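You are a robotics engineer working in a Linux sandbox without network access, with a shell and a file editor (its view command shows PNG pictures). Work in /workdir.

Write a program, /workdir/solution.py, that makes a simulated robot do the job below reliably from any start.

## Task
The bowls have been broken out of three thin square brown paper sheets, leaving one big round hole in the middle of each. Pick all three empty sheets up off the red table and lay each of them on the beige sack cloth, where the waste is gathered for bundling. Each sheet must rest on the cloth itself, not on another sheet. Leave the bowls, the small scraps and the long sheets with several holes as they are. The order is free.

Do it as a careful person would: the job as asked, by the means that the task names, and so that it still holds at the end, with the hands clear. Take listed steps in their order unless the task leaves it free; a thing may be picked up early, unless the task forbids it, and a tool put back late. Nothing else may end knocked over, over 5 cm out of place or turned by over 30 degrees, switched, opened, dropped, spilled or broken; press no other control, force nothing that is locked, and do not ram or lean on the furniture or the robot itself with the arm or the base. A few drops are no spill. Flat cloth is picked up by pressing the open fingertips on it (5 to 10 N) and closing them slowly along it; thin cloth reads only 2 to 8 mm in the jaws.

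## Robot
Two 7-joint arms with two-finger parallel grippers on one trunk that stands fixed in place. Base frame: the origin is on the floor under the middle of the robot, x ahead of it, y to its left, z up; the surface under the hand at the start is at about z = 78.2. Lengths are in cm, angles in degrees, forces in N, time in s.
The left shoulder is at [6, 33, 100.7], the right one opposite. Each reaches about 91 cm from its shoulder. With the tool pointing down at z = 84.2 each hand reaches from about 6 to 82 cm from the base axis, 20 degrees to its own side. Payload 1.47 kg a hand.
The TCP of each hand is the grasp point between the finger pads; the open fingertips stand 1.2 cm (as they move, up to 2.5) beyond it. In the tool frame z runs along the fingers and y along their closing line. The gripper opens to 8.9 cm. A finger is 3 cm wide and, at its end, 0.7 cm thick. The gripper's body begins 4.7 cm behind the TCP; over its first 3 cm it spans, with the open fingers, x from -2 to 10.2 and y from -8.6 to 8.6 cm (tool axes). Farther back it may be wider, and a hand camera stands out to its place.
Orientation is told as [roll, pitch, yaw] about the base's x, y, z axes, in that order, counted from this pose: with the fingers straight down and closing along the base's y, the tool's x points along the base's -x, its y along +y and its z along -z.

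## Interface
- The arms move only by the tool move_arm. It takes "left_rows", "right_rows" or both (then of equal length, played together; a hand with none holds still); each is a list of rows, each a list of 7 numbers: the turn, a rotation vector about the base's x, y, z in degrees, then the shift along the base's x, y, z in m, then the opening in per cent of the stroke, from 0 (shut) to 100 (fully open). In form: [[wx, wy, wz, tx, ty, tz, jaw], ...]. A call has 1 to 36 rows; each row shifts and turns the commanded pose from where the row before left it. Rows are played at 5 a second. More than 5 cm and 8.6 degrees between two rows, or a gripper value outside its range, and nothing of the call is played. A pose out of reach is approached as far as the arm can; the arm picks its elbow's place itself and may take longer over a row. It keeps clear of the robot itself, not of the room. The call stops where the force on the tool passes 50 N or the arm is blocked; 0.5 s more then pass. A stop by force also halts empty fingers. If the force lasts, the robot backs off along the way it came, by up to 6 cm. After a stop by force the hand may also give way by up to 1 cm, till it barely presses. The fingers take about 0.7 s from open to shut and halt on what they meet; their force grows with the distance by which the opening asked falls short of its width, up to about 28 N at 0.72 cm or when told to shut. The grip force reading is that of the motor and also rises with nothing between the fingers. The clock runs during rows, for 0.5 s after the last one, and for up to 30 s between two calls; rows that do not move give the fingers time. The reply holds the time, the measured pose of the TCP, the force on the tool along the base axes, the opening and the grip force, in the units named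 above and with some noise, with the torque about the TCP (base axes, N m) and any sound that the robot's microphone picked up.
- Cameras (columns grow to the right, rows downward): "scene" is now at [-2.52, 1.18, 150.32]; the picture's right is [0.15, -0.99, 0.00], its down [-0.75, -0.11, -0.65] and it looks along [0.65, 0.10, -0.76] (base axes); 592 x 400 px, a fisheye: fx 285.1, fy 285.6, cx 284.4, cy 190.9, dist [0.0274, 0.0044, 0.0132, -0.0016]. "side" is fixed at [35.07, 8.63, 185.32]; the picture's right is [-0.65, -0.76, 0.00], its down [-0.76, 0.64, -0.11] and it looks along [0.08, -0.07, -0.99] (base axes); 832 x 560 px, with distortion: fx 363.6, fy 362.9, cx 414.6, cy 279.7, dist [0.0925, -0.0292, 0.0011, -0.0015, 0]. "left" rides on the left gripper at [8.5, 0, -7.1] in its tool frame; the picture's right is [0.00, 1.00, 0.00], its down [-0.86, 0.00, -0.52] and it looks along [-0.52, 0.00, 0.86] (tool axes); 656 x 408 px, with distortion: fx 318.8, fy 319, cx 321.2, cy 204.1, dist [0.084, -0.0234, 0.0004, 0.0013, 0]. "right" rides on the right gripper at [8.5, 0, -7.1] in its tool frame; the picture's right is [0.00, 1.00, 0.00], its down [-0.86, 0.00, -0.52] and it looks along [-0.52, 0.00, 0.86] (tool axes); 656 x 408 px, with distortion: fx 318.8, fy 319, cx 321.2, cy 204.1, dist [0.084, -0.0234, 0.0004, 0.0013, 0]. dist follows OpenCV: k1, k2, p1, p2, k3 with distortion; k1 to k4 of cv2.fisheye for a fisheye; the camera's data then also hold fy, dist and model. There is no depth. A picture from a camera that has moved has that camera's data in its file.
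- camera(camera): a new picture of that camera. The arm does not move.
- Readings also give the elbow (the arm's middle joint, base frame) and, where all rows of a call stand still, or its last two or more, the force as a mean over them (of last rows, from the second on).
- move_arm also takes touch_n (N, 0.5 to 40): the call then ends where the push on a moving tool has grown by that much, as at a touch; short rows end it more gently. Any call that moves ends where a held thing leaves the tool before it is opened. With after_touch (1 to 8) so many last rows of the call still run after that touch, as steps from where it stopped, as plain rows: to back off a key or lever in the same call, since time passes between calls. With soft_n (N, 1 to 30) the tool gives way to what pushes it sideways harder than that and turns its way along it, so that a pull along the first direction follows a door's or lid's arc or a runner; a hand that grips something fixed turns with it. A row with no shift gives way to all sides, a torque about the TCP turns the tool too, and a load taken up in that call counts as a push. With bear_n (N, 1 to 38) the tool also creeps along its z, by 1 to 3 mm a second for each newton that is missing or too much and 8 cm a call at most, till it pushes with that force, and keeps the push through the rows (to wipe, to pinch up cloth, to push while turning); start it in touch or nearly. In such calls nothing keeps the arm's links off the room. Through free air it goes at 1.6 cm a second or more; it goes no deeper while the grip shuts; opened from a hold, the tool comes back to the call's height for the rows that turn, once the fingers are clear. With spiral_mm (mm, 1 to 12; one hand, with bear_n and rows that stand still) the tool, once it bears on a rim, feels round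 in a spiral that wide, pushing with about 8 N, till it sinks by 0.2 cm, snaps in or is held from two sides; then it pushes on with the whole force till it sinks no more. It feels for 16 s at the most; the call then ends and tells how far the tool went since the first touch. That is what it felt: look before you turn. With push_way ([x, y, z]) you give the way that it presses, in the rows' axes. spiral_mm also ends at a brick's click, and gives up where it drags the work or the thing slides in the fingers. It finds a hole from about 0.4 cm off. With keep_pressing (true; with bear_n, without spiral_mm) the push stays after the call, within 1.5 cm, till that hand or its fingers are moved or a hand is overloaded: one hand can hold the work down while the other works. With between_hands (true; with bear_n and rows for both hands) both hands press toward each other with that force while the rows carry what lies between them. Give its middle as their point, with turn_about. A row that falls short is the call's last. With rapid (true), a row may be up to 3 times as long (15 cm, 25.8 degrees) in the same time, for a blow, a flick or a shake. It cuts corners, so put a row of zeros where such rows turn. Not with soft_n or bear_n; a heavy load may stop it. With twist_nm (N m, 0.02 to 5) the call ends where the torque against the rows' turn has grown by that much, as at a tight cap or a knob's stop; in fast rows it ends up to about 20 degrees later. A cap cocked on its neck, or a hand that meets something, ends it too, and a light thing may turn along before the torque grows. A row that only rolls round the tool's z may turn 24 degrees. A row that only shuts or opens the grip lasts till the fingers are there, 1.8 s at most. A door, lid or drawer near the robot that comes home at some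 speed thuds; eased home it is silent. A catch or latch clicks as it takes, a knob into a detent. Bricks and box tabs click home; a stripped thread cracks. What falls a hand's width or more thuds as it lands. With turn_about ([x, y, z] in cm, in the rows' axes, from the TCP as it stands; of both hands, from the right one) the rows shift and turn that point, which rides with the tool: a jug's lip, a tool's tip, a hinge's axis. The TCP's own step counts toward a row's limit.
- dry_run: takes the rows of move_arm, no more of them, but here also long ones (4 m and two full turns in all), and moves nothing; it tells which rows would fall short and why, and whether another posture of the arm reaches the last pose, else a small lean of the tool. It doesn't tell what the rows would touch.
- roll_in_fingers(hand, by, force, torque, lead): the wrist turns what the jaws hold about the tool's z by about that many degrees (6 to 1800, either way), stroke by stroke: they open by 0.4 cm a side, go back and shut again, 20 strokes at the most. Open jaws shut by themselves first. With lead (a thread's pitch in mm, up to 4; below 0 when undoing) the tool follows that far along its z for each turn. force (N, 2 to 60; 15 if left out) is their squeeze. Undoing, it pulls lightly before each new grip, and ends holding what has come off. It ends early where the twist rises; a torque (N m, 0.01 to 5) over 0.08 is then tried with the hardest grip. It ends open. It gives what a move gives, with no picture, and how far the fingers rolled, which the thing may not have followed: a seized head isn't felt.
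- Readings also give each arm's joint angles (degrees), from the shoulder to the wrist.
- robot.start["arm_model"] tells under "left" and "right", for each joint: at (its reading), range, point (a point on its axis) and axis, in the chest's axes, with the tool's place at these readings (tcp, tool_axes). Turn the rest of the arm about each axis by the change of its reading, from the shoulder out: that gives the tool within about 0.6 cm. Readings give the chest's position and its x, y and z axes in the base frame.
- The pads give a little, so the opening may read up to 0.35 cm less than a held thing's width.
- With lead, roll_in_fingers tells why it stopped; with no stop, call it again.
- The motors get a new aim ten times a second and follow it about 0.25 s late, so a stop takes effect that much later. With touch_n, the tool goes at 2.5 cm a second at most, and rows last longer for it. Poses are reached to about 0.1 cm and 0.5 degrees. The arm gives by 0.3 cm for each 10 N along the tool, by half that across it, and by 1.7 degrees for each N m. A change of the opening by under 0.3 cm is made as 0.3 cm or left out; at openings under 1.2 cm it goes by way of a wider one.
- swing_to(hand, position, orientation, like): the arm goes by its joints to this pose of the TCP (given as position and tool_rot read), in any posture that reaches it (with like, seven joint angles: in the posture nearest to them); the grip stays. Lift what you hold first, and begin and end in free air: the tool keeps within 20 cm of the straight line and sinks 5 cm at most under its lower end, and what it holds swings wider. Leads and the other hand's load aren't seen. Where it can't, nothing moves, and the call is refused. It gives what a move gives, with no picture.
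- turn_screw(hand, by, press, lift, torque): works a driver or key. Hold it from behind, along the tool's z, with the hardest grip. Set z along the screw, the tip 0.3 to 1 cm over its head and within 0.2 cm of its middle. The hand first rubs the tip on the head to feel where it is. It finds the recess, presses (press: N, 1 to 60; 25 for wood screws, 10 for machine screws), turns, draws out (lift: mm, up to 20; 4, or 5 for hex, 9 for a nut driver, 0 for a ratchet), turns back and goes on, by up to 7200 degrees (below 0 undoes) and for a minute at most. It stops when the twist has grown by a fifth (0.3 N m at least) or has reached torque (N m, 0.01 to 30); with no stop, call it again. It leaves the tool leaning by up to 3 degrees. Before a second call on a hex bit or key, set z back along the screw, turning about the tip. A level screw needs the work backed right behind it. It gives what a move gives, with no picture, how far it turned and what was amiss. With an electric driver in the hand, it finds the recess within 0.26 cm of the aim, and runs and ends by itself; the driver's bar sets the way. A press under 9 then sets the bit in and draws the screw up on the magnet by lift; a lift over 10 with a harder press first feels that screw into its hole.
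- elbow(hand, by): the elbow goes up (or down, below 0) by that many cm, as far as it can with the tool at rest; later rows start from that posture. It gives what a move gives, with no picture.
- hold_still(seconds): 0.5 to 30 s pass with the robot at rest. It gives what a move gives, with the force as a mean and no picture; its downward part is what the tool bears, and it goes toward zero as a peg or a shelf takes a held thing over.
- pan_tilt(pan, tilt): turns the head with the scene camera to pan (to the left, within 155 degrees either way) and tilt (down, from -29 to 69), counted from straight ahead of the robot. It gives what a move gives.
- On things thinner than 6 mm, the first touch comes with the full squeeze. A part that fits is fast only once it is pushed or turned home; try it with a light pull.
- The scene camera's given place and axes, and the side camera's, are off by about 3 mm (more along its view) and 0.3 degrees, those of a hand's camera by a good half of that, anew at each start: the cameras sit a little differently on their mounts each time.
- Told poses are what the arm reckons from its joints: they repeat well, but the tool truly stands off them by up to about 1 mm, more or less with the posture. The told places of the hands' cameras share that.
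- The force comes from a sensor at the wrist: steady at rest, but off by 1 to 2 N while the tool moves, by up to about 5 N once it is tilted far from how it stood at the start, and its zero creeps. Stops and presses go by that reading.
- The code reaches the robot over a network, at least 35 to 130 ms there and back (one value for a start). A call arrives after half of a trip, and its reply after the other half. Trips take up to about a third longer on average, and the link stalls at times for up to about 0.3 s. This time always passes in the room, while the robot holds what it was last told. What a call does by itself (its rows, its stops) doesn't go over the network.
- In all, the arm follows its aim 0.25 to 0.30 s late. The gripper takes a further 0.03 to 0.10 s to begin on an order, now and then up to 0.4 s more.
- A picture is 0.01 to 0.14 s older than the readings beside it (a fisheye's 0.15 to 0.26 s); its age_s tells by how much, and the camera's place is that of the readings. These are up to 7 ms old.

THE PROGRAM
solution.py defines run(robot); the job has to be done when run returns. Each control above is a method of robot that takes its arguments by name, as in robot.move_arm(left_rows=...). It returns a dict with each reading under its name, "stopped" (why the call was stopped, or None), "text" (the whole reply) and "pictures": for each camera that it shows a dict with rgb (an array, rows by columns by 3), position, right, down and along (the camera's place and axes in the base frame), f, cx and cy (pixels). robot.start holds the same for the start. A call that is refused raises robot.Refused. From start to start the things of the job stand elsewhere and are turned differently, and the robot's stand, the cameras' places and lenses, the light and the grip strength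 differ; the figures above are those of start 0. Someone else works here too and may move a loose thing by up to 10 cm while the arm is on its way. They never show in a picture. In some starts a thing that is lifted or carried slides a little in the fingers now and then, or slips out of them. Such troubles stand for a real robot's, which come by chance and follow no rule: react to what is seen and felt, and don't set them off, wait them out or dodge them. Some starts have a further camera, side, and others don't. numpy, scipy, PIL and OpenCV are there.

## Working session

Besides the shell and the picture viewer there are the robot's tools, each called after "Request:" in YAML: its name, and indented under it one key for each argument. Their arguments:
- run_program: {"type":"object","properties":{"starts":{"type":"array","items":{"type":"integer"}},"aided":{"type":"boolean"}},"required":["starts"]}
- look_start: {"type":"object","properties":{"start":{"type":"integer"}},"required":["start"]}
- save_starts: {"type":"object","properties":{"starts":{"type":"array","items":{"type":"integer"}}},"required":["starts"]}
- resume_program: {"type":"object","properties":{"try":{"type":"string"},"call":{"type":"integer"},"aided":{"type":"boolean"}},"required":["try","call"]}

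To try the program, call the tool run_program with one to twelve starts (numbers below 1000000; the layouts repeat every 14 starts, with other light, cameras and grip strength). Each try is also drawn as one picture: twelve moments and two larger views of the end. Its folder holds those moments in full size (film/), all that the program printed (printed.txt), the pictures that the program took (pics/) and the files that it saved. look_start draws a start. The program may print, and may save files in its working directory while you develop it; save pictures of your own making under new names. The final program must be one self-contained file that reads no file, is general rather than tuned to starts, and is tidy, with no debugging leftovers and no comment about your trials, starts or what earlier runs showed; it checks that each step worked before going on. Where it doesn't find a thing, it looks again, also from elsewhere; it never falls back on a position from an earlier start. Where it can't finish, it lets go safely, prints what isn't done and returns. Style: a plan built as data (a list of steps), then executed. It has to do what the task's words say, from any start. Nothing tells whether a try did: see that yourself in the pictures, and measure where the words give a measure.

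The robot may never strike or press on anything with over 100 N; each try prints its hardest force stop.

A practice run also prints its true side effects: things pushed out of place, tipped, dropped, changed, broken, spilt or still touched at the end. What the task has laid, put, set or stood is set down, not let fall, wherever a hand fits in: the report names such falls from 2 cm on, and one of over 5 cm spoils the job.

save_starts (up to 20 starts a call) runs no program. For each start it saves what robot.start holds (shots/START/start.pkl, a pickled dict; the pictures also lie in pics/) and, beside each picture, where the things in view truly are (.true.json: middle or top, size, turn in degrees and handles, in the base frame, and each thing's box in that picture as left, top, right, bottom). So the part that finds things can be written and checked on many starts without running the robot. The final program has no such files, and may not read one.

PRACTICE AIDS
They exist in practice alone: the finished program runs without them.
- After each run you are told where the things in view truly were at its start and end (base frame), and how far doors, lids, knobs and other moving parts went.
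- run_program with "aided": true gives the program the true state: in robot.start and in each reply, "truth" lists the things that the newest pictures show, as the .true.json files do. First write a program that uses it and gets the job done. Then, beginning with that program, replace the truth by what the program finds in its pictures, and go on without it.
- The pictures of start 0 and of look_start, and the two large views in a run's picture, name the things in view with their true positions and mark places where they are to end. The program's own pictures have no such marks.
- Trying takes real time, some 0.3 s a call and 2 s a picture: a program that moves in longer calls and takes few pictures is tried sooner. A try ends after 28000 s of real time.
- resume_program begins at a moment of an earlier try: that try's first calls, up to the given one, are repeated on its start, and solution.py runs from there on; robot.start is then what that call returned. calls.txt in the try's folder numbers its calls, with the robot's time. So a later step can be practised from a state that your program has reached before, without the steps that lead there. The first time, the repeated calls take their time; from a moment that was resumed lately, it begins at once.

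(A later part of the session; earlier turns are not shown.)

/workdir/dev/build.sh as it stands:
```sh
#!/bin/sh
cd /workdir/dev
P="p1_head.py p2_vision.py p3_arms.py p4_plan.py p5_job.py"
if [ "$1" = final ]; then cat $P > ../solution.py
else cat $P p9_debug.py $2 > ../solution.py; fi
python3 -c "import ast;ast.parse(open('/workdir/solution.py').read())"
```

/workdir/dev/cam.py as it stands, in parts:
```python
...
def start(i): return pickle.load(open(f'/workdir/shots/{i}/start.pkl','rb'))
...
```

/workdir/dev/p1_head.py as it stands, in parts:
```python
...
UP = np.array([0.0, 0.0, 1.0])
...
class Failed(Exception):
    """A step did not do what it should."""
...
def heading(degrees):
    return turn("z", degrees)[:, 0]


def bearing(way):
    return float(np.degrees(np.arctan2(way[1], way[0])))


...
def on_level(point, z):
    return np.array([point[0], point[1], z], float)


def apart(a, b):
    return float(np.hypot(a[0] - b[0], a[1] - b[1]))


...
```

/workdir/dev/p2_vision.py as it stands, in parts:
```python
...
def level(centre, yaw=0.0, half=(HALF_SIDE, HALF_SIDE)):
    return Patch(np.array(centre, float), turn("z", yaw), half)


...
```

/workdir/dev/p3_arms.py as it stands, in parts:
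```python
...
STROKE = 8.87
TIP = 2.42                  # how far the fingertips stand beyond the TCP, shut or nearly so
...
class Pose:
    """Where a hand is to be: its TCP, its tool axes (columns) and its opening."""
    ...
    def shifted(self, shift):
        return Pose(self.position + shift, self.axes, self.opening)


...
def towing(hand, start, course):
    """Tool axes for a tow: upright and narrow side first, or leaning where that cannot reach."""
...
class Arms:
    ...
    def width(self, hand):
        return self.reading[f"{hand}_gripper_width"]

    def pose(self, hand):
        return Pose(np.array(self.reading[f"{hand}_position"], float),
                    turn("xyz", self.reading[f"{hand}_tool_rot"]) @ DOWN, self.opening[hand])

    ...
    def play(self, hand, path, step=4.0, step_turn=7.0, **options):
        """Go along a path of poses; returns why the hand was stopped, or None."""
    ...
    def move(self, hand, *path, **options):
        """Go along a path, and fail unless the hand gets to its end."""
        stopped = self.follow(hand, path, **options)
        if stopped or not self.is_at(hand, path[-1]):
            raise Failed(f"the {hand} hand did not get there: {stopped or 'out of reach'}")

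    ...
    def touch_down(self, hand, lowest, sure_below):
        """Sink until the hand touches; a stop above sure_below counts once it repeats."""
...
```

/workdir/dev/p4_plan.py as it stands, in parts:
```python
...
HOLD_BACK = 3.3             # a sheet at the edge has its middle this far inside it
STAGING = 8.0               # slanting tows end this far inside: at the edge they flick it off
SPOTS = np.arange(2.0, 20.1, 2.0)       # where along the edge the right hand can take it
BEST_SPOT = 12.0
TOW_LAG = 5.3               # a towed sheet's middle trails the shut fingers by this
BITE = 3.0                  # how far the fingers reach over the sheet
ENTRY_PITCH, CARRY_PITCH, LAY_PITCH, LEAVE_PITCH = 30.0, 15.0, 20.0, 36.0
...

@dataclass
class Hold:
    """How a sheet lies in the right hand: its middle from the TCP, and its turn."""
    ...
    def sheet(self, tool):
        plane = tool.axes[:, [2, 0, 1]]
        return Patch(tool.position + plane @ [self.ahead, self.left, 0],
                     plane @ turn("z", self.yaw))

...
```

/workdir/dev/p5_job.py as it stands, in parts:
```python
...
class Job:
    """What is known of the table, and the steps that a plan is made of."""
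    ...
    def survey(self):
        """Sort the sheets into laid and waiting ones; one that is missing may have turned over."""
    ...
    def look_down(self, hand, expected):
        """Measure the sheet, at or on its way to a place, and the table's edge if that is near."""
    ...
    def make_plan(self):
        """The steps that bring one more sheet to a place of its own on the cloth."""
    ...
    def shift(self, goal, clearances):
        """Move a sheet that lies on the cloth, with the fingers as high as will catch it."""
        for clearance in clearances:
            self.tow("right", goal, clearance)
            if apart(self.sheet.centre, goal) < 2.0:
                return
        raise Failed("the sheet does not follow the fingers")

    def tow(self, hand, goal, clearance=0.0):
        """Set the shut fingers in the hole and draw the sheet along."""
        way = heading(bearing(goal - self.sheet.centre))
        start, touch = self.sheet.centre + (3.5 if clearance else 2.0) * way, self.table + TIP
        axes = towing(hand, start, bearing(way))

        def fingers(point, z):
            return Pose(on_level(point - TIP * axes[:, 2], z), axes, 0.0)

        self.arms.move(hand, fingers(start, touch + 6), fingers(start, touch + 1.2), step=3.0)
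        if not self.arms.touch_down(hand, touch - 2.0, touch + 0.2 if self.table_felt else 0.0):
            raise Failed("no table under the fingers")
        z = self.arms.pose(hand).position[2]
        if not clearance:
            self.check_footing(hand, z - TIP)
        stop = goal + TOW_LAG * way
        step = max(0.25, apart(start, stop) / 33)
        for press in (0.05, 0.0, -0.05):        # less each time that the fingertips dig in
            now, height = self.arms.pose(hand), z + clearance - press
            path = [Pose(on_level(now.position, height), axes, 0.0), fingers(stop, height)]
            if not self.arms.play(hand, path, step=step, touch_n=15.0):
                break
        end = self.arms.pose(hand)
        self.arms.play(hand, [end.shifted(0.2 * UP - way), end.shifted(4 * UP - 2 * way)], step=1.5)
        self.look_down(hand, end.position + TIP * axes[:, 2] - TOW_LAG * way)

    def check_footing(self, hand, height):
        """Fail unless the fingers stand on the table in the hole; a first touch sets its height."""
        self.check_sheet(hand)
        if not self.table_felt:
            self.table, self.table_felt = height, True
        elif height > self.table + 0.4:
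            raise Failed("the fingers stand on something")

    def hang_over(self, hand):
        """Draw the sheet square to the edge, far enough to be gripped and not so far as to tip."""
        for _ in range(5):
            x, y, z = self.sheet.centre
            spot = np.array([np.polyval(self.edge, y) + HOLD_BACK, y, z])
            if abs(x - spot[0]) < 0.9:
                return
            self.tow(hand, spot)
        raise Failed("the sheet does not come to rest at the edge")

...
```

```bash
cd /workdir/dev; grep -B4 -A3 ' \. 1377.6' ../runs/023_start5/printed.txt | cut -c1-200 | head -9; echo; grep -B4 -A3 ' \. 196.9' ../runs/023_start6/printed.txt | cut -c1-200 | head -9; head -30 e1.py e2.py 2>/dev/null | cut -c1-160 | head -70; grep -l bear_n *.py
```

```text
1362.6 look_down [] ->  P(34.9,-24.9,78.5 y-7 t0) edge 24.54 table 78.23 dry=12
1362.6 tow [] ->   dry=12
      . 1366.1 r [34.51, -22.95, 81.89] [-0.6, 0.0, -79.0] F[0.6, 0.4, -1.4] w0.0 q[59, -21, -44, 160, -24, 38, -64]  ['[35.0, -24.8, 78.5] 174.0 0']
      . 1367.9 r [34.46, -22.95, 80.65] [-0.5, 0.0, -78.9] F[0.7, 0.4, -1.0] w0.0 q[60, -18, -45, 161, -23, 35, -65] touch ['[35.0, -24.8, 78.5] 174.0 0']
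      . 1377.6 r [30.23, -1.24, 80.64] [0.0, -0.1, -78.8] F[1.1, -1.3, 2.4] w0.0 q[80, 4, -27, 143, 3, 34, -51]  ['[23.6, -2.8, 4.0] 10.0 163']
      . 1379.0 r [30.66, -3.27, 84.57] [0.0, -0.1, -78.9] F[0.6, 0.3, -1.0] w0.0 q[78, -5, -27, 144, -4, 41, -48]  ['[23.6, -2.8, 4.0] 10.0 163']
      . 1380.3 r [30.63, -3.2, 93.3] [0.3, 0.1, -78.9] F[0.7, 0.3, -1.6] w8.88 q[81, -16, -29, 137, -9, 57, -43]  ['[23.6, -2.8, 4.0] 10.0 163']
      . 1382.5 rS [28.29, -6.42, 97.3] [0.2, -0.2, 0.0] F[1.1, 0.2, -1.6] w8.88 q[82, -28, -28, 139, -14, 66, -118]  ['[23.6, -2.8, 4.0] 10.0 163']

 184.1 look_down [] ->  P(43.4,1.0,78.5 y-2 t0) edge 29.37 table 78.20 dry=4
 184.1 tow [] ->   dry=4
      . 186.7 r [42.02, 2.39, 81.79] [-0.3, 0.3, -45.4] F[-0.1, 0.6, -0.4] w0.0 q[57, 19, -13, 119, 7, 43, -95]  ['[43.4, 0.9, 78.5] -93.0 0']
      . 188.6 r [42.03, 2.46, 80.67] [-0.3, 0.3, -45.4] F[0.2, 0.0, 0.1] w0.0 q[56, 20, -12, 120, 7, 41, -95] touch ['[43.4, 0.9, 78.5] -93.0 0']
      . 196.9 r [28.96, 15.74, 80.66] [0.1, -0.1, -45.3] F[0.6, -2.1, 3.5] w0.0 q[70, 25, -6, 112, 3, 43, -72]  ['[25.1, 13.0, 76.0] -101.0 33']
      . 198.4 r [30.36, 14.3, 84.58] [0.1, 0.0, -45.4] F[-0.1, 0.4, -0.3] w0.0 q[68, 20, -6, 112, 3, 48, -74]  ['[26.5, 13.8, 75.3] -104.0 53']
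      . 199.6 r [30.36, 14.23, 93.2] [0.3, 0.0, -45.6] F[0.0, 0.1, -0.4] w8.87 q[70, 13, -8, 106, 2, 60, -73]  
      . 201.4 rS [29.64, 11.97, 97.22] [0.2, 0.0, 0.2] F[0.2, 0.4, 0.0] w8.87 q[93, 8, -32, 108, 5, 65, -122]  
==> e1.py <==
def run(robot):
    b=B(robot); h='right'
    rep=b.go(h,[44,-17.6,90],rpy(0,0,0),jaw=100); print(rep['text'], list(rep['pictures']))
    b.pic('right')
    b.go(h,[44,-17.6,83],rpy(0,0,0))
    b.pic('right')
    b.go(h,[41,-17.6,83],rpy(0,0,0),jaw=0,n=5)
    rep=b.by(h,[0,0,-5],step=0.3,touch_n=2,tag='table'); print(rep['text'])
    b.up(robot.hold_still(seconds=0.5)); b.show(h)
    b.by(h,[0,0,2])
    a=np.radians(107); u=np.array([np.cos(a),np.sin(a)]); v=np.array([-u[1],u[0]])
    c=np.array([40.8,-17.6])+7*u-7*v
    b.go(h,[*c,82])
    rep=b.by(h,[0,0,-4],step=0.3,touch_n=2,tag='sheet'); print(rep['text'])
    b.up(robot.hold_still(seconds=0.5)); b.show(h)
    b.pic('right')
    rep=b.by(h,[-4,0,0],step=0.5,bear_n=4,tag='drag'); print(rep['text'])
    b.pic('right'); b.pic('side')
    b.by(h,[0,0,8])
    b.pic('right')

==> e2.py <==
def run(robot):
    b=B(robot)
    b.go('left',[35,55,105],rpy(0,0,0))
    h='right'
    b.go(h,[42,0,95],flat(h,30,60),jaw=35)
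    p0,Ra=b.pos(h),b.rot(h)
    def seg(p0,Ra,p,R):
        w=Rot.from_matrix(R@Ra.T).as_rotvec(degrees=True)
        return [*map(float,w),*map(float,(np.array(p)-p0)/100),35.]
    for x in (21,26):
      for y in (-12,0,12,25):
        for az in (0,20,40,60):
          for pitch in (10,20,30):
            R=flat(h,az,pitch); p=np.array([x,y,78.4]); pre=p+[0,0,8]
            r=robot.dry_run(right_rows=[seg(p0,Ra,pre,R),seg(pre,R,p,R)])
            print(x,y,az,pitch,'|',r['text'].replace('\n',' ; ')[:400])
    print(r)
e1.py
e9.py
p4_old.py
```

```bash
cd /workdir/dev; cat > e21.py <<'E'


# repeat tows with spread fingers, one behind the other
CYCLES=14
def _truth(job,near):
    s=[t for t in job.arms.reading['truth'] if 'pressed' in t['name']]
    return min(s,key=lambda t:apart(t['centre'],near)) if s else None
def _tow(job,hand,goal):
    w,tip,lag=STROKE,1.2,1.4
    way=heading(bearing(goal-job.sheet.centre)); start=job.sheet.centre; touch=job.table+tip
    axes=towing(hand,start,bearing(way)+90)
    F=lambda p,z:Pose(on_level(p,z),axes,w)
    job.arms.move(hand,F(start,touch+4),F(start,touch+0.8),step=3.0)
    job.arms.touch_down(hand,touch-2,touch+0.2)
    z=job.arms.pose(hand).position[2]; stop=goal+lag*way; step=max(0.25,apart(start,stop)/33); n=0
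    for press in (0.05,0.0,-0.05):
        now=job.arms.pose(hand); n+=1
        if not job.arms.play(hand,[Pose(on_level(now.position,z-press),axes,w),F(stop,z-press)],step=step,touch_n=15.0): break
    end=job.arms.pose(hand); force=job.arms.reading[hand+'_force']; wd=job.arms.width(hand)
    job.arms.play(hand,[end.shifted(0.2*UP-0.7*way),end.shifted(4*UP-1.2*way)],step=1.5)
    t=_truth(job,goal)
    if t is None or apart(t['centre'],goal)>25 or t['centre'][2]<70: return None
    job.sheet=level(t['centre'],t['yaw'])
    d=np.array(t['centre'])-goal
    return (-d[:2]@way[:2],np.cross(way,d)[2],z-job.table,force,n,t['yaw'],wd,apart(start,goal))
def run(robot):
    job=Job(robot); job.survey(); rng=np.random.default_rng(int(robot.start['pictures']['scene']['rgb'][::7,::7].sum()))
    plan=job.make_plan()
    for step,a in plan[:2]: step(**a)
    hand=a['hand']; out=[]; along=[]
    t=_truth(job,job.sheet.centre); job.sheet=level(t['centre'],t['yaw'])
    for c in range(CYCLES):
        y=job.sheet.centre[1]
        y2=rng.uniform(max(y-12,2) if hand=='right' else y-4,min(y+12,20))
        y2=float(np.clip(y2,8 if hand=='left' else -5,20))
        if job.sheet.centre[0]<np.polyval(job.edge,y)+6:
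            r=_tow(job,hand,np.array([np.polyval(job.edge,y)+8,y,78.5])); print('IN ',c,r and [np.round(v,2).tolist() for v in r])
        r=_tow(job,hand,np.array([np.polyval(job.edge,y2)+8,y2,78.5])); print('ALO',c,r and [np.round(v,2).tolist() for v in r])
        if r is None: break
        along.append(r[0]); y=job.sheet.centre[1]
        r=_tow(job,hand,np.array([np.polyval(job.edge,y)+HOLD_BACK,y,78.5])); print('OUT',c,r and [np.round(v,2).tolist() for v in r])
        if r is None: out.append(-9); break
        out.append(r[0])
    print(' '*6000); print(hand,'out',np.round(out,1).tolist(),'along',np.round(along,1).tolist())
E
cat p1_head.py p2_vision.py p3_arms.py p4_plan.py p5_job.py e21.py > ../solution.py
```

```text
(no output)
```

Request:
run_program:
  starts: [3,9]
  aided: true

```text
start 3: the program ran to its end; ended at 493 s after 173 calls; force stops 0; side effects: none; picture: runs/044_start3/film.png
truly, at the start (base frame, cm): pressed paper sheet middle [39.0, 35.5, 78.5], turned -35.0 degrees; sack cloth middle [80.7, -25.9, 79.0], its own corners [[69.3, 5.0, 78.3], [54.2, -39.8, 78.5], [91.3, -57.5, 79.4], [107.5, -9.9, 78.8]], 94% lying open; pressed paper sheet middle [40.6, 0.3, 78.4], turned -56.0 degrees; pressed paper sheet middle [41.5, -27.2, 78.5], turned -46.0 degrees; paper offcut middle [61.3, 21.8, 78.7], turned -89.0 degrees; paper offcut middle [60.2, 27.3, 78.5], turned -90.0 degrees; paper offcut middle [64.6, 19.4, 78.5], turned -86.0 degrees; long paper trimming middle [63.6, 26.0, 79.2], its own corners [[56.8, 31.6, 79.0], [60.0, 27.0, 79.6], [71.0, 21.0, 78.5], [57.9, 32.5, 78.9]], 100% lying open; paper offcut middle [65.1, 23.7, 78.7], turned -90.0 degrees; paper offcut middle [62.4, 28.0, 78.7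], turned -90.0 degrees; paper offcut middle [63.4, 27.4, 78.9], turned -89.0 degrees; paper offcut middle [62.0, 31.6, 80.9], turned -99.0 degrees; paper offcut middle [61.6, 32.9, 78.4], turned -90.0 degrees; paper offcut middle [70.4, 26.3, 80.6], turned -90.0 degrees; foil paper bowl middle [70.9, 36.2, 79.9], turned -60.0 degrees; long paper trimming middle [74.6, 32.7, 81.6], its own corners [[73.2, 39.4, 80.7], [70.4, 28.7, 81.7], [76.2, 27.4, 82.0], [75.9, 36.2, 81.4]], 100% lying open
truly, at the end (base frame, cm): pressed paper sheet middle [36.3, 38.7, 78.4], turned -6.0 degrees; sack cloth middle [80.7, -25.9, 79.0], its own corners [[69.3, 5.0, 78.3], [54.2, -39.8, 78.5], [91.3, -57.5, 79.4], [107.5, -9.9, 78.8]], 94% lying open; pressed paper sheet middle [33.3, 12.4, 78.4], turned -55.0 degrees; pressed paper sheet middle [41.5, -27.2, 78.5], turned -46.0 degrees; paper offcut middle [61.3, 21.8, 78.7], turned -89.0 degrees; paper offcut middle [60.2, 27.3, 78.5], turned -90.0 degrees; paper offcut middle [64.6, 19.4, 78.5], turned -86.0 degrees; paper offcut middle [65.1, 23.7, 78.7], turned -90.0 degrees; paper offcut middle [62.4, 28.0, 78.7], turned -90.0 degrees; kitchen scale tare button middle [34.4, 68.5, 80.1], slid to -0.0 (shut 0.0, open 0.2); long paper trimming middle [63.6, 26.0, 79.2], its own corners [[56.8, 31.6, 79.0], [60.0, 27.0, 79.6], [71.0, 21.0, 78.5], [57.9, 32.5, 78.9]], 100% lying open; paper offcut middle [63.4, 27.4, 78.9], turned -89.0 degrees; paper offcut middle [62.0, 31.6, 80.9], turned -99.0 degrees; paper offcut middle [61.6, 32.9, 78.4], turned -90.0 degrees; paper offcut middle [70.4, 26.3, 80.6], turned -90.0 degrees; kitchen scale middle [43.0, 74.0, 79.1], turned -90.0 degrees
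truly, parts that move: kitchen scale tare button slides from 0 (shut) to 2 (open) mm: -0 at the start, -0 to -0 on the way, -0 at the end
                                                                                                                                                                                                                                                                                                                                                                                                                                                                                                                                                                                                                                                                                                                                                                                                                                                                                                                                                                                                                                                                                                                                                                                                                                                                                                                                                                                                                                                                                                                                                                                                                                                                                                                                                                                                                                                                                                                                                                                                                                                                                                                                                                                                                                                                                                                                                     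                                                                              
right out [0.1, -0.0, 0.2, 1.2, 0.2, 1.0, 1.2, -0.0, 0.2, 0.1, 0.2, 0.8, 1.0, 0.1] along [0.9, 0.8, 0.4, 0.1, 0.4, 1.0, 1.7, 0.5, 0.6, 0.5, 0.3, 0.2, 0.3, 0.2]

start 9: the program ran to its end; ended at 470 s after 174 calls; force stops 0; side effects: none; picture: runs/044_start9/film.png
truly, at the start (base frame, cm): pressed paper sheet middle [39.5, 17.0, 78.5], turned 91.0 degrees; sack cloth middle [80.7, -30.9, 79.0], its own corners [[69.3, 0.1, 78.3], [54.2, -44.8, 78.5], [91.3, -62.5, 79.4], [107.5, -14.9, 78.8]], 94% lying open; pressed paper sheet middle [39.5, -6.9, 78.4], turned -90.0 degrees; pressed paper sheet middle [36.6, -33.6, 78.5], turned 94.0 degrees; paper offcut middle [61.3, 16.8, 78.7], turned -89.0 degrees; paper offcut middle [64.6, 14.5, 78.5], turned -86.0 degrees; paper offcut middle [65.1, 18.7, 78.7], turned -90.0 degrees; long paper trimming middle [63.6, 21.0, 79.2], its own corners [[56.8, 26.6, 79.0], [60.0, 22.0, 79.6], [71.0, 16.0, 78.5], [57.9, 27.5, 78.9]], 100% lying open; paper offcut middle [60.2, 22.3, 78.5], turned -90.0 degrees; paper offcut middle [63.4, 22.4, 78.9], turned -89.0 degrees; paper offcut middle [62.3, 23.0, 78.7], turned -90.0 degrees; paper offcut middle [62.0, 26.6, 80.9], turned -99.0 degrees; paper offcut middle [70.4, 21.3, 80.6], turned -90.0 degrees; paper offcut middle [61.6, 27.9, 78.4], turned -90.0 degrees; long paper trimming middle [74.6, 27.7, 81.6], its own corners [[73.1, 34.4, 80.7], [70.4, 23.7, 81.7], [76.2, 22.4, 82.0], [75.9, 31.3, 81.4]], 100% lying open; foil paper bowl middle [70.9, 31.2, 79.9], turned -60.0 degrees
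truly, at the end (base frame, cm): pressed paper sheet middle [34.4, 15.6, 78.5], turned 101.0 degrees; sack cloth middle [80.7, -30.9, 79.0], its own corners [[69.3, 0.1, 78.3], [54.2, -44.8, 78.5], [91.3, -62.5, 79.4], [107.5, -14.9, 78.8]], 94% lying open; pressed paper sheet middle [39.0, -9.3, 78.4], turned -78.0 degrees; pressed paper sheet middle [36.6, -33.6, 78.5], turned 94.0 degrees; paper offcut middle [61.3, 16.8, 78.7], turned -89.0 degrees; paper offcut middle [60.2, 22.3, 78.5], turned -90.0 degrees; paper offcut middle [62.3, 23.0, 78.7], turned -90.0 degrees; long paper trimming middle [63.6, 21.0, 79.2], its own corners [[56.8, 26.6, 79.0], [60.0, 22.0, 79.6], [71.0, 16.0, 78.5], [57.9, 27.5, 78.9]], 100% lying open; paper offcut middle [64.6, 14.5, 78.5], turned -86.0 degrees; paper offcut middle [65.1, 18.7, 78.7], turned -90.0 degrees; paper offcut middle [63.4, 22.4, 78.9], turned -89.0 degrees; paper offcut middle [62.0, 26.6, 80.9], turned -99.0 degrees; paper offcut middle [61.6, 27.9, 78.4], turned -90.0 degrees; paper offcut middle [70.4, 21.3, 80.6], turned -90.0 degrees; foil paper bowl middle [70.9, 31.2, 79.9], turned -60.0 degrees; large carrier bag middle [42.5, -80.7, 78.2], its own corners [[30.5, -65.0, 78.2], [30.5, -97.0, 78.2], [54.5, -97.0, 78.2], [54.5, -65.0, 78.4]], 100% lying open
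                                                                                                                                                                                                                                                                                                                                                                                                                                                                                                                                                                                                                                                                                                                                                                                                                                                                                                                                                                                                                                                                                                                                                                                                                                                                                                                                                                                                                                                                                                                                                                                                                                                                                                                                                                                                                                                                                                                                                                                                                                                                                                                                                                                                                                                                                                                                                                                                                                     
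left out [1.8, 1.5, 0.3, 1.6, 0.3, 0.4, 0.3, 0.5, 0.4, 0.5, 0.2, 1.3, 0.4, 1.7] along [0.3, -0.0, 0.1, 0.1, 0.4, 0.6, 0.0, 0.1, 0.1, 0.3, 0.0, 0.4, 0.4, 0.1]
```

```bash
cd /workdir/dev; grep -E '^(IN|ALO|OUT)' ../runs/044_start3/printed.txt | head -30; grep -E '^(OUT)' ../runs/044_start9/printed.txt
```

```text
ALO 0 [0.9, -0.06, 1.22, [0.1, -1.3, 3.8], 1, -57.0, 8.96, 12.06]
OUT 0 [0.06, 0.1, 1.23, [1.1, -0.3, 2.0], 1, -58.0, 8.88, 4.96]
IN  1 [0.44, 0.0, 1.19, [-0.7, -0.3, 2.7], 1, -57.0, 8.92, 4.64]
ALO 1 [0.8, 0.08, 1.23, [-0.7, -1.3, 3.3], 1, -59.0, 8.96, 5.01]
OUT 1 [-0.05, -0.2, 1.23, [-0.1, -0.1, -0.1], 1, -55.0, 8.88, 4.55]
IN  2 [0.65, -0.1, 1.24, [-1.0, -0.6, 3.0], 1, -54.0, 8.92, 4.75]
ALO 2 [0.38, -0.22, 1.21, [-0.7, 1.5, 2.9], 1, -52.0, 8.88, 9.49]
OUT 2 [0.16, -0.1, 1.21, [0.1, -0.1, 0.5], 1, -54.0, 8.88, 4.46]
IN  3 [0.44, -0.1, 1.21, [-1.3, 0.4, 3.6], 1, -54.0, 8.96, 4.54]
ALO 3 [0.13, 0.04, 1.21, [-0.5, -1.8, 3.6], 1, -58.0, 8.92, 6.34]
OUT 3 [1.15, -0.4, 1.21, [0.4, -0.4, 0.8], 1, -55.0, 8.88, 4.65]
IN  4 [0.25, -0.1, 1.22, [-1.3, -0.3, 3.0], 1, -55.0, 8.92, 3.55]
ALO 4 [0.42, -0.0, 1.23, [-0.2, -0.9, 2.4], 1, -55.0, 8.92, 2.13]
OUT 4 [0.15, -0.2, 1.22, [-0.2, -0.1, 0.6], 1, -54.0, 8.88, 4.65]
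IN  5 [0.25, -0.1, 1.21, [-1.2, -0.1, 3.2], 1, -54.0, 8.92, 4.55]
ALO 5 [1.04, 0.39, 1.23, [-0.2, -1.8, 3.5], 1, -56.0, 8.96, 4.52]
OUT 5 [0.95, 0.2, 1.2, [1.3, -0.2, 2.5], 1, -59.0, 8.88, 4.25]
IN  6 [0.15, 0.1, 1.22, [-1.8, 0.2, 3.5], 1, -58.0, 8.88, 3.75]
ALO 6 [1.73, -0.22, 1.22, [0.2, 0.9, 3.0], 1, -55.0, 8.92, 9.63]
OUT 6 [1.16, 0.2, 1.23, [1.7, -0.2, 2.7], 1, -59.0, 8.88, 4.46]
IN  7 [0.44, 0.2, 1.24, [-0.7, 0.4, 2.3], 1, -58.0, 8.92, 3.54]
ALO 7 [0.47, 0.22, 1.21, [0.2, -0.8, 3.3], 1, -59.0, 8.96, 7.27]
OUT 7 [-0.05, 0.1, 1.21, [0.4, -0.3, 0.9], 1, -59.0, 8.88, 4.45]
IN  8 [0.15, 0.2, 1.22, [-1.3, 0.4, 2.4], 1, -59.0, 8.92, 4.75]
ALO 8 [0.59, 0.08, 1.2, [0.4, 1.1, 2.9], 1, -58.0, 8.96, 2.9]
OUT 8 [0.15, 0.1, 1.22, [0.2, -0.5, 0.7], 1, -58.0, 8.88, 4.75]
IN  9 [0.65, 0.2, 1.2, [-1.2, -0.6, 3.2], 1, -59.0, 8.96, 4.55]
ALO 9 [0.52, 0.12, 1.21, [0.1, 0.9, 2.3], 1, -59.0, 8.96, 5.37]
OUT 9 [0.06, 0.1, 1.21, [0.6, -0.4, 0.0], 1, -58.0, 8.88, 4.76]
IN  10 [0.54, -0.1, 1.21, [-1.4, -0.4, 3.3], 1, -58.0, 8.92, 4.64]
OUT 0 [1.8, -0.2, 1.23, [0.2, 0.0, 0.7], 1, 93.0, 8.89, 5.0]
OUT 1 [1.49, 0.2, 1.24, [0.8, 0.0, 1.4], 1, 91.0, 8.89, 4.79]
OUT 2 [0.29, 0.1, 1.24, [0.5, -0.3, 0.5], 1, 92.0, 8.89, 4.79]
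OUT 3 [1.57, -0.6, 1.25, [0.3, -0.1, 0.9], 1, 100.0, 8.89, 4.87]
OUT 4 [0.27, 0.1, 1.22, [0.3, -0.1, 0.2], 1, 99.0, 8.89, 4.77]
OUT 5 [0.39, 0.1, 1.25, [0.7, -0.3, 0.2], 1, 99.0, 8.89, 4.69]
OUT 6 [0.31, 0.1, 1.25, [0.7, 0.1, 0.4], 1, 99.0, 8.89, 5.01]
OUT 7 [0.51, 0.1, 1.22, [1.4, -0.2, 2.3], 1, 99.0, 8.89, 4.71]
OUT 8 [0.4, -0.1, 1.23, [0.3, -0.3, 1.1], 1, 103.0, 8.89, 4.6]
OUT 9 [0.51, -0.2, 1.25, [0.2, -0.4, 1.2], 1, 103.0, 8.89, 4.71]
OUT 10 [0.22, -0.2, 1.22, [0.2, -0.3, 1.2], 1, 104.0, 8.89, 4.82]
OUT 11 [1.3, 0.2, 1.24, [-0.3, -0.3, 2.1], 1, 100.0, 8.89, 4.7]
OUT 12 [0.39, -0.1, 1.24, [0.0, -0.3, 1.4], 1, 101.0, 8.89, 4.79]
OUT 13 [1.7, 0.1, 1.25, [0.8, 0.7, 3.9], 1, 101.0, 8.89, 4.8]
```

```bash
cd /workdir/dev; python3 - <<'E'
s=open('p4_plan.py').read()
old='''TOW_LAG = 5.3               # a towed sheet's middle trails the shut fingers by this
'''
assert old in s
s=s.replace(old,'')
old='''@dataclass
class Hold:'''
new='''@dataclass(frozen=True)
class Stance:
    """How the fingers stand in a sheet's hole to tow it."""
    opening: float
    tip: float              # of the fingertips beyond the TCP
    turn: float             # 0: the narrow side leads; 90: one finger follows the other
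    lead: float             # they are set down this far ahead of the sheet's middle
    lag: float              # and the middle then trails them by this


SHUT = Stance(0.0, TIP, 0.0, 2.0, 5.3)
NEAR_RIM = Stance(0.0, TIP, 0.0, 3.5, 5.3)      # for a short way over the cloth
SPREAD = Stance(STROKE, 1.22, 90.0, 0.0, 1.6)   # the rear finger stops a sheet that skids ahead


@dataclass
class Hold:'''
s=s.replace(old,new)
s=s.replace("STAGING = 8.0               # slanting tows end this far inside: at the edge they flick it off","STAGING = 8.0               # slanting tows end this far inside, where a skid does no harm")
open('p4_plan.py','w').write(s)

s=open('p5_job.py').read()
old=s[s.index('    def tow(self, hand, goal'):s.index('    def check_footing')]
new='''    def tow(self, hand, goal, stance=SHUT, clearance=0.0):
        """Set the fingers in the hole and draw the sheet along."""
        way = heading(bearing(goal - self.sheet.centre))
        start, touch = self.sheet.centre + stance.lead * way, self.table + stance.tip
        axes = towing(hand, start, bearing(way) + stance.turn)
        tips = stance.tip * axes[:, 2]

        def fingers(point, z):
            return Pose(on_level(point - tips, z), axes, stance.opening)

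        self.arms.move(hand, fingers(start, touch + 6), fingers(start, touch + 1.2), step=3.0)
        if not self.arms.touch_down(hand, touch - 2.0, touch + 0.2 if self.table_felt else 0.0):
            raise Failed("no table under the fingers")
        z = self.arms.pose(hand).position[2]
        if not clearance:
            self.check_footing(hand, z - stance.tip)
        stop = goal + stance.lag * way
        step = max(0.25, apart(start, stop) / 33)
        for press in (0.05, 0.0, -0.05):        # less each time that the fingertips dig in
            here, height = self.arms.pose(hand).position + tips, z + clearance - press
            path = [fingers(here, height), fingers(stop, height)]
            if not self.arms.play(hand, path, step=step, touch_n=15.0):
                break
        end = self.arms.pose(hand)
        self.arms.play(hand, [end.shifted(0.2 * UP - way), end.shifted(4 * UP - 2 * way)], step=1.5)
        self.look_down(hand, end.position + tips - stance.lag * way)

'''
s=s.replace(old,new)
s=s.replace('self.tow("right", goal, clearance)','self.tow("right", goal, NEAR_RIM, clearance)')
s=s.replace('            self.tow(hand, spot)\n','            self.tow(hand, spot, SPREAD)\n')
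open('p5_job.py','w').write(s)
E
grep -n TOW_LAG p[1-5]_[hvapj]*.py; ./build.sh debug
```

```text
(no output)
```

Request:
run_program:
  starts: [0,1,2,3,4,5,6]
  aided: true

```text
start 0: the program ran to its end; ended at 333 s after 177 calls; force stops 0; side effects: none; picture: runs/045_start0/film.png
truly, at the start (base frame, cm): pressed paper sheet middle [36.5, 29.0, 78.5], turned -10.0 degrees; sack cloth middle [80.7, -20.9, 79.0], its own corners [[69.3, 10.0, 78.3], [54.2, -34.8, 78.5], [91.3, -52.5, 79.4], [107.5, -4.9, 78.8]], 94% lying open; pressed paper sheet middle [37.7, 7.7, 78.4], turned -177.0 degrees; pressed paper sheet middle [40.8, -17.6, 78.5], turned 107.0 degrees; paper offcut middle [61.3, 26.8, 78.7], turned -89.0 degrees; paper offcut middle [60.2, 32.3, 78.5], turned -90.0 degrees; paper offcut middle [64.6, 24.4, 78.5], turned -86.0 degrees; long paper trimming middle [63.6, 31.0, 79.2], its own corners [[56.8, 36.6, 79.0], [60.0, 32.0, 79.6], [71.0, 26.0, 78.5], [57.9, 37.5, 78.9]], 100% lying open; paper offcut middle [65.1, 28.7, 78.7], turned -90.0 degrees; paper offcut middle [62.4, 33.0, 78.7], turned -90.0 degrees; paper offcut middle [63.4, 32.4, 78.9], turned -89.0 degrees; paper offcut middle [62.0, 36.6, 80.9], turned -99.0 degrees; paper offcut middle [61.6, 37.9, 78.4], turned -90.0 degrees; paper offcut middle [70.4, 31.3, 80.6], turned -90.0 degrees; long paper trimming middle [74.6, 37.7, 81.6], its own corners [[73.2, 44.4, 80.7], [70.4, 33.7, 81.7], [76.2, 32.4, 82.0], [75.9, 41.2, 81.4]], 100% lying open; foil paper bowl middle [70.9, 41.2, 79.9], turned -60.0 degrees
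truly, at the end (base frame, cm): pressed paper sheet middle [67.9, -27.7, 80.3], turned -18.0 degrees; sack cloth middle [80.4, -21.0, 78.8], its own corners [[69.4, 10.1, 78.3], [53.5, -36.0, 78.5], [91.2, -52.5, 78.9], [107.6, -4.9, 78.8]], 96% lying open; pressed paper sheet middle [86.4, -35.6, 79.8], turned 164.0 degrees; pressed paper sheet middle [80.2, -8.8, 80.1], turned 72.0 degrees; kitchen scale tare button middle [34.4, 73.5, 80.1], slid to -0.0 (shut 0.0, open 0.2); kitchen scale middle [43.0, 79.0, 79.1], turned -90.0 degrees
truly, parts that move: kitchen scale tare button slides from 0 (shut) to 2 (open) mm: -0 at the start, -0 to -0 on the way, -0 at the end
                                                                                                                                                                                                                                                                                                                                                                                                                                                                                                                                                                                                                                                                                                                                                                                                                                                                                                                                                                                                                                                                                                                                                                                                                                                                                                                                                                                                                                                                                                                                                                                                                                                                                                                                                                               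                                                                                                                                                                                                                                                                                                                                                                                                                                                                                                                                                                                                                                                                                                                                
Looking again: the sheet has moved
All three sheets lie on the cloth, side by side.

start 1: the program ran to its end; ended at 394 s after 217 calls; force stops 0; side effects: none; picture: runs/045_start1/film.png
truly, at the start (base frame, cm): pressed paper sheet middle [33.8, 31.7, 78.5], turned 104.0 degrees; sack cloth middle [75.7, -25.9, 79.0], its own corners [[64.3, 5.0, 78.3], [49.2, -39.8, 78.5], [86.3, -57.5, 79.4], [102.5, -9.9, 78.8]], 94% lying open; pressed paper sheet middle [33.0, 2.6, 78.4], turned -79.0 degrees; pressed paper sheet middle [35.4, -47.0, 78.5], turned -60.0 degrees; paper offcut middle [56.3, 21.8, 78.7], turned -89.0 degrees; paper offcut middle [59.6, 19.4, 78.5], turned -86.0 degrees; paper offcut middle [60.1, 23.7, 78.7], turned -90.0 degrees; long paper trimming middle [58.6, 26.0, 79.2], its own corners [[51.8, 31.6, 79.0], [55.0, 27.0, 79.6], [66.0, 21.0, 78.5], [52.9, 32.5, 78.9]], 100% lying open; paper offcut middle [55.2, 27.3, 78.5], turned -90.0 degrees; paper offcut middle [58.4, 27.4, 78.9], turned -89.0 degrees; paper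 offcut middle [57.4, 28.0, 78.7], turned -90.0 degrees; paper offcut middle [65.4, 26.3, 80.6], turned -90.0 degrees; paper offcut middle [57.0, 31.6, 80.9], turned -99.0 degrees; paper offcut middle [56.6, 32.9, 78.4], turned -90.0 degrees; long paper trimming middle [69.6, 32.7, 81.6], its own corners [[68.2, 39.4, 80.7], [65.4, 28.7, 81.7], [71.2, 27.4, 82.0], [70.9, 36.2, 81.4]], 100% lying open; foil paper bowl middle [65.9, 36.2, 79.9], turned -60.0 degrees
truly, at the end (base frame, cm): pressed paper sheet middle [60.2, -32.8, 80.6], turned 74.0 degrees; sack cloth middle [75.5, -26.0, 78.9], its own corners [[64.5, 5.1, 78.3], [48.7, -40.6, 78.5], [86.3, -57.5, 79.1], [102.6, -9.9, 78.8]], 96% lying open; pressed paper sheet middle [80.7, -40.5, 80.0], turned -108.0 degrees; pressed paper sheet middle [74.0, -13.5, 80.2], turned -106.0 degrees; kitchen scale tare button middle [29.4, 68.5, 80.1], slid to -0.0 (shut 0.0, open 0.2); kitchen scale middle [38.0, 74.0, 79.1], turned -90.0 degrees
truly, parts that move: kitchen scale tare button slides from 0 (shut) to 2 (open) mm: -0 at the start, -0 to -0 on the way, -0 at the end
                                                                                                                                                                                                                                                                                                                                                                                                                                                                                                                                                                                                                                                                                                                                                                                                                                                                                                                                                                                                                                                                                                                                                                                                                                                                                        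                                                                                                                                                                                                                                                                                                                                                                                                                                                                                                                                                                                                                                                                                                                                                                                                                                                                                                                                                                                                                                                                                                                                                                                                                       
Looking again: the sheet has moved
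All three sheets lie on the cloth, side by side.

start 2: the program ran to its end; ended at 378 s after 190 calls; force stops 0; side effects: none; picture: runs/045_start2/film.png
truly, at the start (base frame, cm): pressed paper sheet middle [37.0, 16.5, 78.5], turned 91.0 degrees; sack cloth middle [80.7, -30.9, 79.0], its own corners [[69.3, 0.1, 78.3], [54.2, -44.8, 78.5], [91.3, -62.5, 79.4], [107.5, -14.9, 78.8]], 94% lying open; pressed paper sheet middle [39.5, -6.9, 78.4], turned -90.0 degrees; pressed paper sheet middle [39.7, -38.5, 78.5], turned -91.0 degrees; paper offcut middle [61.3, 16.8, 78.7], turned -89.0 degrees; paper offcut middle [64.6, 14.5, 78.5], turned -86.0 degrees; paper offcut middle [60.2, 22.3, 78.5], turned -90.0 degrees; paper offcut middle [65.1, 18.7, 78.7], turned -90.0 degrees; long paper trimming middle [63.6, 21.0, 79.2], its own corners [[56.8, 26.6, 79.0], [60.0, 22.0, 79.6], [71.0, 16.0, 78.5], [57.9, 27.5, 78.9]], 100% lying open; paper offcut middle [62.3, 23.0, 78.7], turned -90.0 degrees; paper offcut middle [63.4, 22.4, 78.9], turned -89.0 degrees; paper offcut middle [62.0, 26.6, 80.9], turned -99.0 degrees; paper offcut middle [70.4, 21.3, 80.6], turned -90.0 degrees; paper offcut middle [61.6, 27.9, 78.4], turned -90.0 degrees; long paper trimming middle [74.6, 27.7, 81.6], its own corners [[73.1, 34.4, 80.7], [70.4, 23.7, 81.7], [76.2, 22.4, 82.0], [75.9, 31.3, 81.4]], 100% lying open; foil paper bowl middle [70.9, 31.2, 79.9], turned -60.0 degrees
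truly, at the end (base frame, cm): pressed paper sheet middle [85.8, -45.6, 80.0], turned 73.0 degrees; sack cloth middle [80.5, -31.0, 78.9], its own corners [[69.5, 0.1, 78.3], [53.7, -45.5, 78.5], [91.2, -62.5, 79.0], [107.7, -14.9, 78.8]], 96% lying open; pressed paper sheet middle [66.6, -37.3, 80.6], turned -107.0 degrees; pressed paper sheet middle [79.5, -18.6, 80.2], turned -108.0 degrees; kitchen scale middle [43.0, 69.0, 79.1], turned -90.0 degrees
                                                                                                                                                                                                                                                                                                                                                                                                                                                                                                                                                                                                                                                                                                                                                                                                                                                                                                                                                                                                                                                                                                                                                                                                                                                                                                                                                                                                                                                                                                                                                                                                                                                                                                                                                                                                                                                                                                                                                                                                               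                                                                                                                                                                                                                                                                                                                                                                                                                                                                                                
Looking again: the sheet has moved
All three sheets lie on the cloth, side by side.

start 3: the program ran to its end; ended at 325 s after 165 calls; force stops 0; side effects: none; picture: runs/045_start3/film.png
truly, at the start (base frame, cm): pressed paper sheet middle [39.0, 35.5, 78.5], turned -35.0 degrees; sack cloth middle [80.7, -25.9, 79.0], its own corners [[69.3, 5.0, 78.3], [54.2, -39.8, 78.5], [91.3, -57.5, 79.4], [107.5, -9.9, 78.8]], 94% lying open; pressed paper sheet middle [40.6, 0.3, 78.4], turned -56.0 degrees; pressed paper sheet middle [41.5, -27.2, 78.5], turned -46.0 degrees; paper offcut middle [61.3, 21.8, 78.7], turned -89.0 degrees; paper offcut middle [60.2, 27.3, 78.5], turned -90.0 degrees; paper offcut middle [64.6, 19.4, 78.5], turned -86.0 degrees; long paper trimming middle [63.6, 26.0, 79.2], its own corners [[56.8, 31.6, 79.0], [60.0, 27.0, 79.6], [71.0, 21.0, 78.5], [57.9, 32.5, 78.9]], 100% lying open; paper offcut middle [65.1, 23.7, 78.7], turned -90.0 degrees; paper offcut middle [62.4, 28.0, 78.7], turned -90.0 degrees; paper offcut middle [63.4, 27.4, 78.9], turned -89.0 degrees; paper offcut middle [62.0, 31.6, 80.9], turned -99.0 degrees; paper offcut middle [61.6, 32.9, 78.4], turned -90.0 degrees; paper offcut middle [70.4, 26.3, 80.6],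 turned -90.0 degrees; foil paper bowl middle [70.9, 36.2, 79.9], turned -60.0 degrees; long paper trimming middle [74.6, 32.7, 81.6], its own corners [[73.2, 39.4, 80.7], [70.4, 28.7, 81.7], [76.2, 27.4, 82.0], [75.9, 36.2, 81.4]], 100% lying open
truly, at the end (base frame, cm): pressed paper sheet middle [67.5, -33.1, 80.4], turned -110.0 degrees; sack cloth middle [80.5, -26.0, 78.8], its own corners [[69.4, 5.1, 78.3], [53.6, -40.8, 78.5], [91.2, -57.6, 78.9], [107.6, -9.9, 78.8]], 96% lying open; pressed paper sheet middle [86.3, -41.4, 79.8], turned -107.0 degrees; pressed paper sheet middle [79.5, -14.5, 80.3], turned -108.0 degrees; kitchen scale tare button middle [34.4, 68.5, 80.1], slid to -0.0 (shut 0.0, open 0.2); kitchen scale middle [43.0, 74.0, 79.1], turned -90.0 degrees
truly, parts that move: kitchen scale tare button slides from 0 (shut) to 2 (open) mm: -0 at the start, -0 to -0 on the way, -0 at the end
                                                                                                                                                                                                                                                                                                                                                                                                                                                                                                                                                                                                                                                                                                                                                                                                                                                                                                                                                                                                                                                                                                                                                                                                                                                                                                                                                                                                                                                                                                                  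                                                                                                                                                                                                                                                                                                                                                                                                                                                                                                                                                                                                                                                                                                                                                                                                                                                                                                                                                                                             
Looking again: the sheet has moved
All three sheets lie on the cloth, side by side.

start 4: the program ran to its end; ended at 325 s after 173 calls; force stops 0; side effects: none; picture: runs/045_start4/film.png
truly, at the start (base frame, cm): pressed paper sheet middle [40.3, 27.3, 78.5], turned 98.0 degrees; sack cloth middle [80.7, -30.9, 79.0], its own corners [[69.3, 0.0, 78.3], [54.2, -44.8, 78.5], [91.3, -62.5, 79.4], [107.5, -14.9, 78.8]], 94% lying open; pressed paper sheet middle [39.5, -6.9, 78.4], turned -90.0 degrees; pressed paper sheet middle [43.5, -27.5, 78.5], turned -86.0 degrees; paper offcut middle [61.3, 16.8, 78.7], turned -89.0 degrees; paper offcut middle [60.2, 22.3, 78.5], turned -90.0 degrees; paper offcut middle [64.6, 14.4, 78.5], turned -86.0 degrees; long paper trimming middle [63.6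, 21.0, 79.2], its own corners [[56.8, 26.6, 79.0], [60.0, 22.0, 79.6], [71.0, 16.0, 78.5], [57.9, 27.5, 78.9]], 100% lying open; paper offcut middle [65.1, 18.7, 78.7], turned -90.0 degrees; paper offcut middle [62.4, 23.0, 78.7], turned -90.0 degrees; paper offcut middle [63.4, 22.4, 78.9], turned -89.0 degrees; paper offcut middle [62.0, 26.6, 80.9], turned -99.0 degrees; paper offcut middle [70.4, 21.3, 80.6], turned -90.0 degrees; paper offcut middle [61.6, 27.9, 78.4], turned -90.0 degrees; long paper trimming middle [74.6, 27.7, 81.6], its own corners [[73.2, 34.4, 80.7], [70.4, 23.7, 81.7], [76.2, 22.4, 82.0], [75.9, 31.2, 81.4]], 100% lying open; foil paper bowl middle [70.9, 31.2, 79.9], turned -60.0 degrees
truly, at the end (base frame, cm): pressed paper sheet middle [86.3, -45.8, 79.9], turned 72.0 degrees; sack cloth middle [80.5, -31.0, 78.8], its own corners [[69.5, 0.1, 78.3], [53.6, -45.7, 78.5], [91.2, -62.5, 79.0], [107.6, -14.9, 78.8]], 96% lying open; pressed paper sheet middle [66.9, -37.2, 80.5], turned -107.0 degrees; pressed paper sheet middle [80.0, -18.9, 80.1], turned -108.0 degrees; kitchen scale tare button middle [34.4, 63.5, 80.1], slid to -0.0 (shut 0.0, open 0.2); kitchen scale middle [43.0, 69.0, 79.1], turned -90.0 degrees
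truly, parts that move: kitchen scale tare button slides from 0 (shut) to 2 (open) mm: -0 at the start, -0 to -0 on the way, -0 at the end
                                                                                                                                                                                                                                                                                                                                                                                                                                                                                                                                                                                                                                                                                                                                                                                                                                                                                                                                                                                                                                                                                                                                                                                                                                                                                                                                                                                                                                                                                                                                                                                                                                                                                                                                                                                                                                                                                                                                                                                                                                                                                                                                                                                                                                                                                                                                                     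                                                                                                                                                                                             
All three sheets lie on the cloth, side by side.

start 5: the program ran to its end; ended at 344 s after 184 calls; force stops 0; side effects: none; picture: runs/045_start5/film.png
truly, at the start (base frame, cm): pressed paper sheet middle [35.9, 25.0, 78.5], turned -97.0 degrees; sack cloth middle [75.7, -25.9, 79.0], its own corners [[64.3, 5.0, 78.3], [49.2, -39.8, 78.5], [86.3, -57.5, 79.4], [102.5, -9.9, 78.8]], 94% lying open; pressed paper sheet middle [35.5, -4.7, 78.4], turned -122.0 degrees; pressed paper sheet middle [36.8, -33.9, 78.5], turned 168.0 degrees; paper offcut middle [56.3, 21.8, 78.7], turned -89.0 degrees; paper offcut middle [59.6, 19.4, 78.5], turned -86.0 degrees; paper offcut middle [60.1, 23.7, 78.7], turned -90.0 degrees; paper offcut middle [55.2, 27.3, 78.5], turned -90.0 degrees; long paper trimming middle [58.6, 26.0, 79.2], its own corners [[51.8, 31.6, 79.0], [55.0, 27.0, 79.6], [66.0, 21.0, 78.5], [52.9, 32.5, 78.9]], 100% lying open; mobile phone middle [71.7, -62.8, 78.6], turned -114.0 degrees; paper offcut middle [58.4, 27.4, 78.9], turned -89.0 degrees; paper offcut middle [57.4, 28.0, 78.7], turned -90.0 degrees; paper offcut middle [57.0, 31.6, 80.9], turned -99.0 degrees
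truly, at the end (base frame, cm): pressed paper sheet middle [81.2, -41.1, 79.9], turned -109.0 degrees; sack cloth middle [75.5, -26.0, 78.8], its own corners [[64.5, 5.1, 78.3], [48.6, -40.7, 78.5], [86.2, -57.5, 79.0], [102.7, -9.9, 78.8]], 96% lying open; pressed paper sheet middle [62.5, -32.8, 80.5], turned 162.0 degrees; pressed paper sheet middle [74.3, -14.3, 80.2], turned 162.0 degrees; kitchen scale tare button middle [29.4, 68.5, 80.1], slid to -0.0 (shut 0.0, open 0.2); kitchen scale middle [38.0, 74.0, 79.1], turned -90.0 degrees
truly, parts that move: kitchen scale tare button slides from 0 (shut) to 2 (open) mm: -0 at the start, -0 to -0 on the way, -0 at the end
                                                                                                                                                                                                                                                                                                                                                                                                                                                                                                                                                                                                                                                                                                                                                                                                                                                                                                                                                                                                                                                                                                                                                                                                                                                                                                                                                                                                                                                                                                                                                                                                                                                                                                                                                                             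                                                                                                                                                                                                                                                                                                                                                                                                                                                                                                                                                                                                                                                                                                                                                                     
All three sheets lie on the cloth, side by side.

start 6: the program ran to its end; ended at 374 s after 188 calls; force stops 0; side effects: none; picture: runs/045_start6/film.png
truly, at the start (base frame, cm): pressed paper sheet middle [39.3, 20.0, 78.5], turned -90.0 degrees; sack cloth middle [80.7, -25.9, 79.0], its own corners [[69.3, 5.0, 78.3], [54.2, -39.8, 78.5], [91.3, -57.5, 79.4], [107.5, -9.9, 78.8]], 94% lying open; pressed paper sheet middle [37.8, -4.3, 78.4], turned 171.0 degrees; pressed paper sheet middle [39.2, -41.3, 78.5], turned 170.0 degrees; paper offcut middle [61.3, 21.8, 78.7], turned -89.0 degrees; paper offcut middle [64.6, 19.4, 78.5], turned -86.0 degrees; paper offcut middle [60.2, 27.3, 78.5], turned -90.0 degrees; paper offcut middle [65.1, 23.7, 78.7], turned -90.0 degrees; long paper trimming middle [63.6, 26.0, 79.2], its own corners [[56.8, 31.6, 79.0], [60.0, 27.0, 79.6], [71.0, 21.0, 78.5], [57.9, 32.5, 78.9]], 100% lying open; paper offcut middle [62.4, 28.0, 78.7], turned -90.0 degrees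; paper offcut middle [63.4, 27.4, 78.9], turned -89.0 degrees; paper offcut middle [62.0, 31.6, 80.9], turned -99.0 degrees; paper offcut middle [70.4, 26.3, 80.6], turned -90.0 degrees; paper offcut middle [61.6, 32.9, 78.4], turned -90.0 degrees
truly, at the end (base frame, cm): pressed paper sheet middle [86.5, -40.9, 79.8], turned -108.0 degrees; sack cloth middle [80.5, -26.0, 78.8], its own corners [[69.5, 5.1, 78.3], [53.6, -40.7, 78.5], [91.2, -57.5, 78.9], [107.7, -9.9, 78.8]], 96% lying open; pressed paper sheet middle [67.8, -32.7, 80.5], turned 163.0 degrees; pressed paper sheet middle [79.8, -13.9, 80.1], turned 161.0 degrees; kitchen scale tare button middle [34.4, 68.5, 80.1], slid to -0.0 (shut 0.0, open 0.2); kitchen scale middle [43.0, 74.0, 79.1], turned -90.0 degrees
truly, parts that move: kitchen scale tare button slides from 0 (shut) to 2 (open) mm: -0 at the start, -0 to -0 on the way, -0 at the end
                                                                                                                                                                                                                                                                                                                                                                                                                                                                                                                                                                                                                                                                                                                                                                                                                                                                                                                                                                                                                                                                                                                                                                                                                                                                                                                                                                                                                                                                                                                    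                                                                                                                                                                                                                                                                                                                                                                                                                                                                                                                                                                                                                                                                                                                                                                                                                                                                                                                                                                                           
Looking again: the sheet has moved
All three sheets lie on the cloth, side by side.
```

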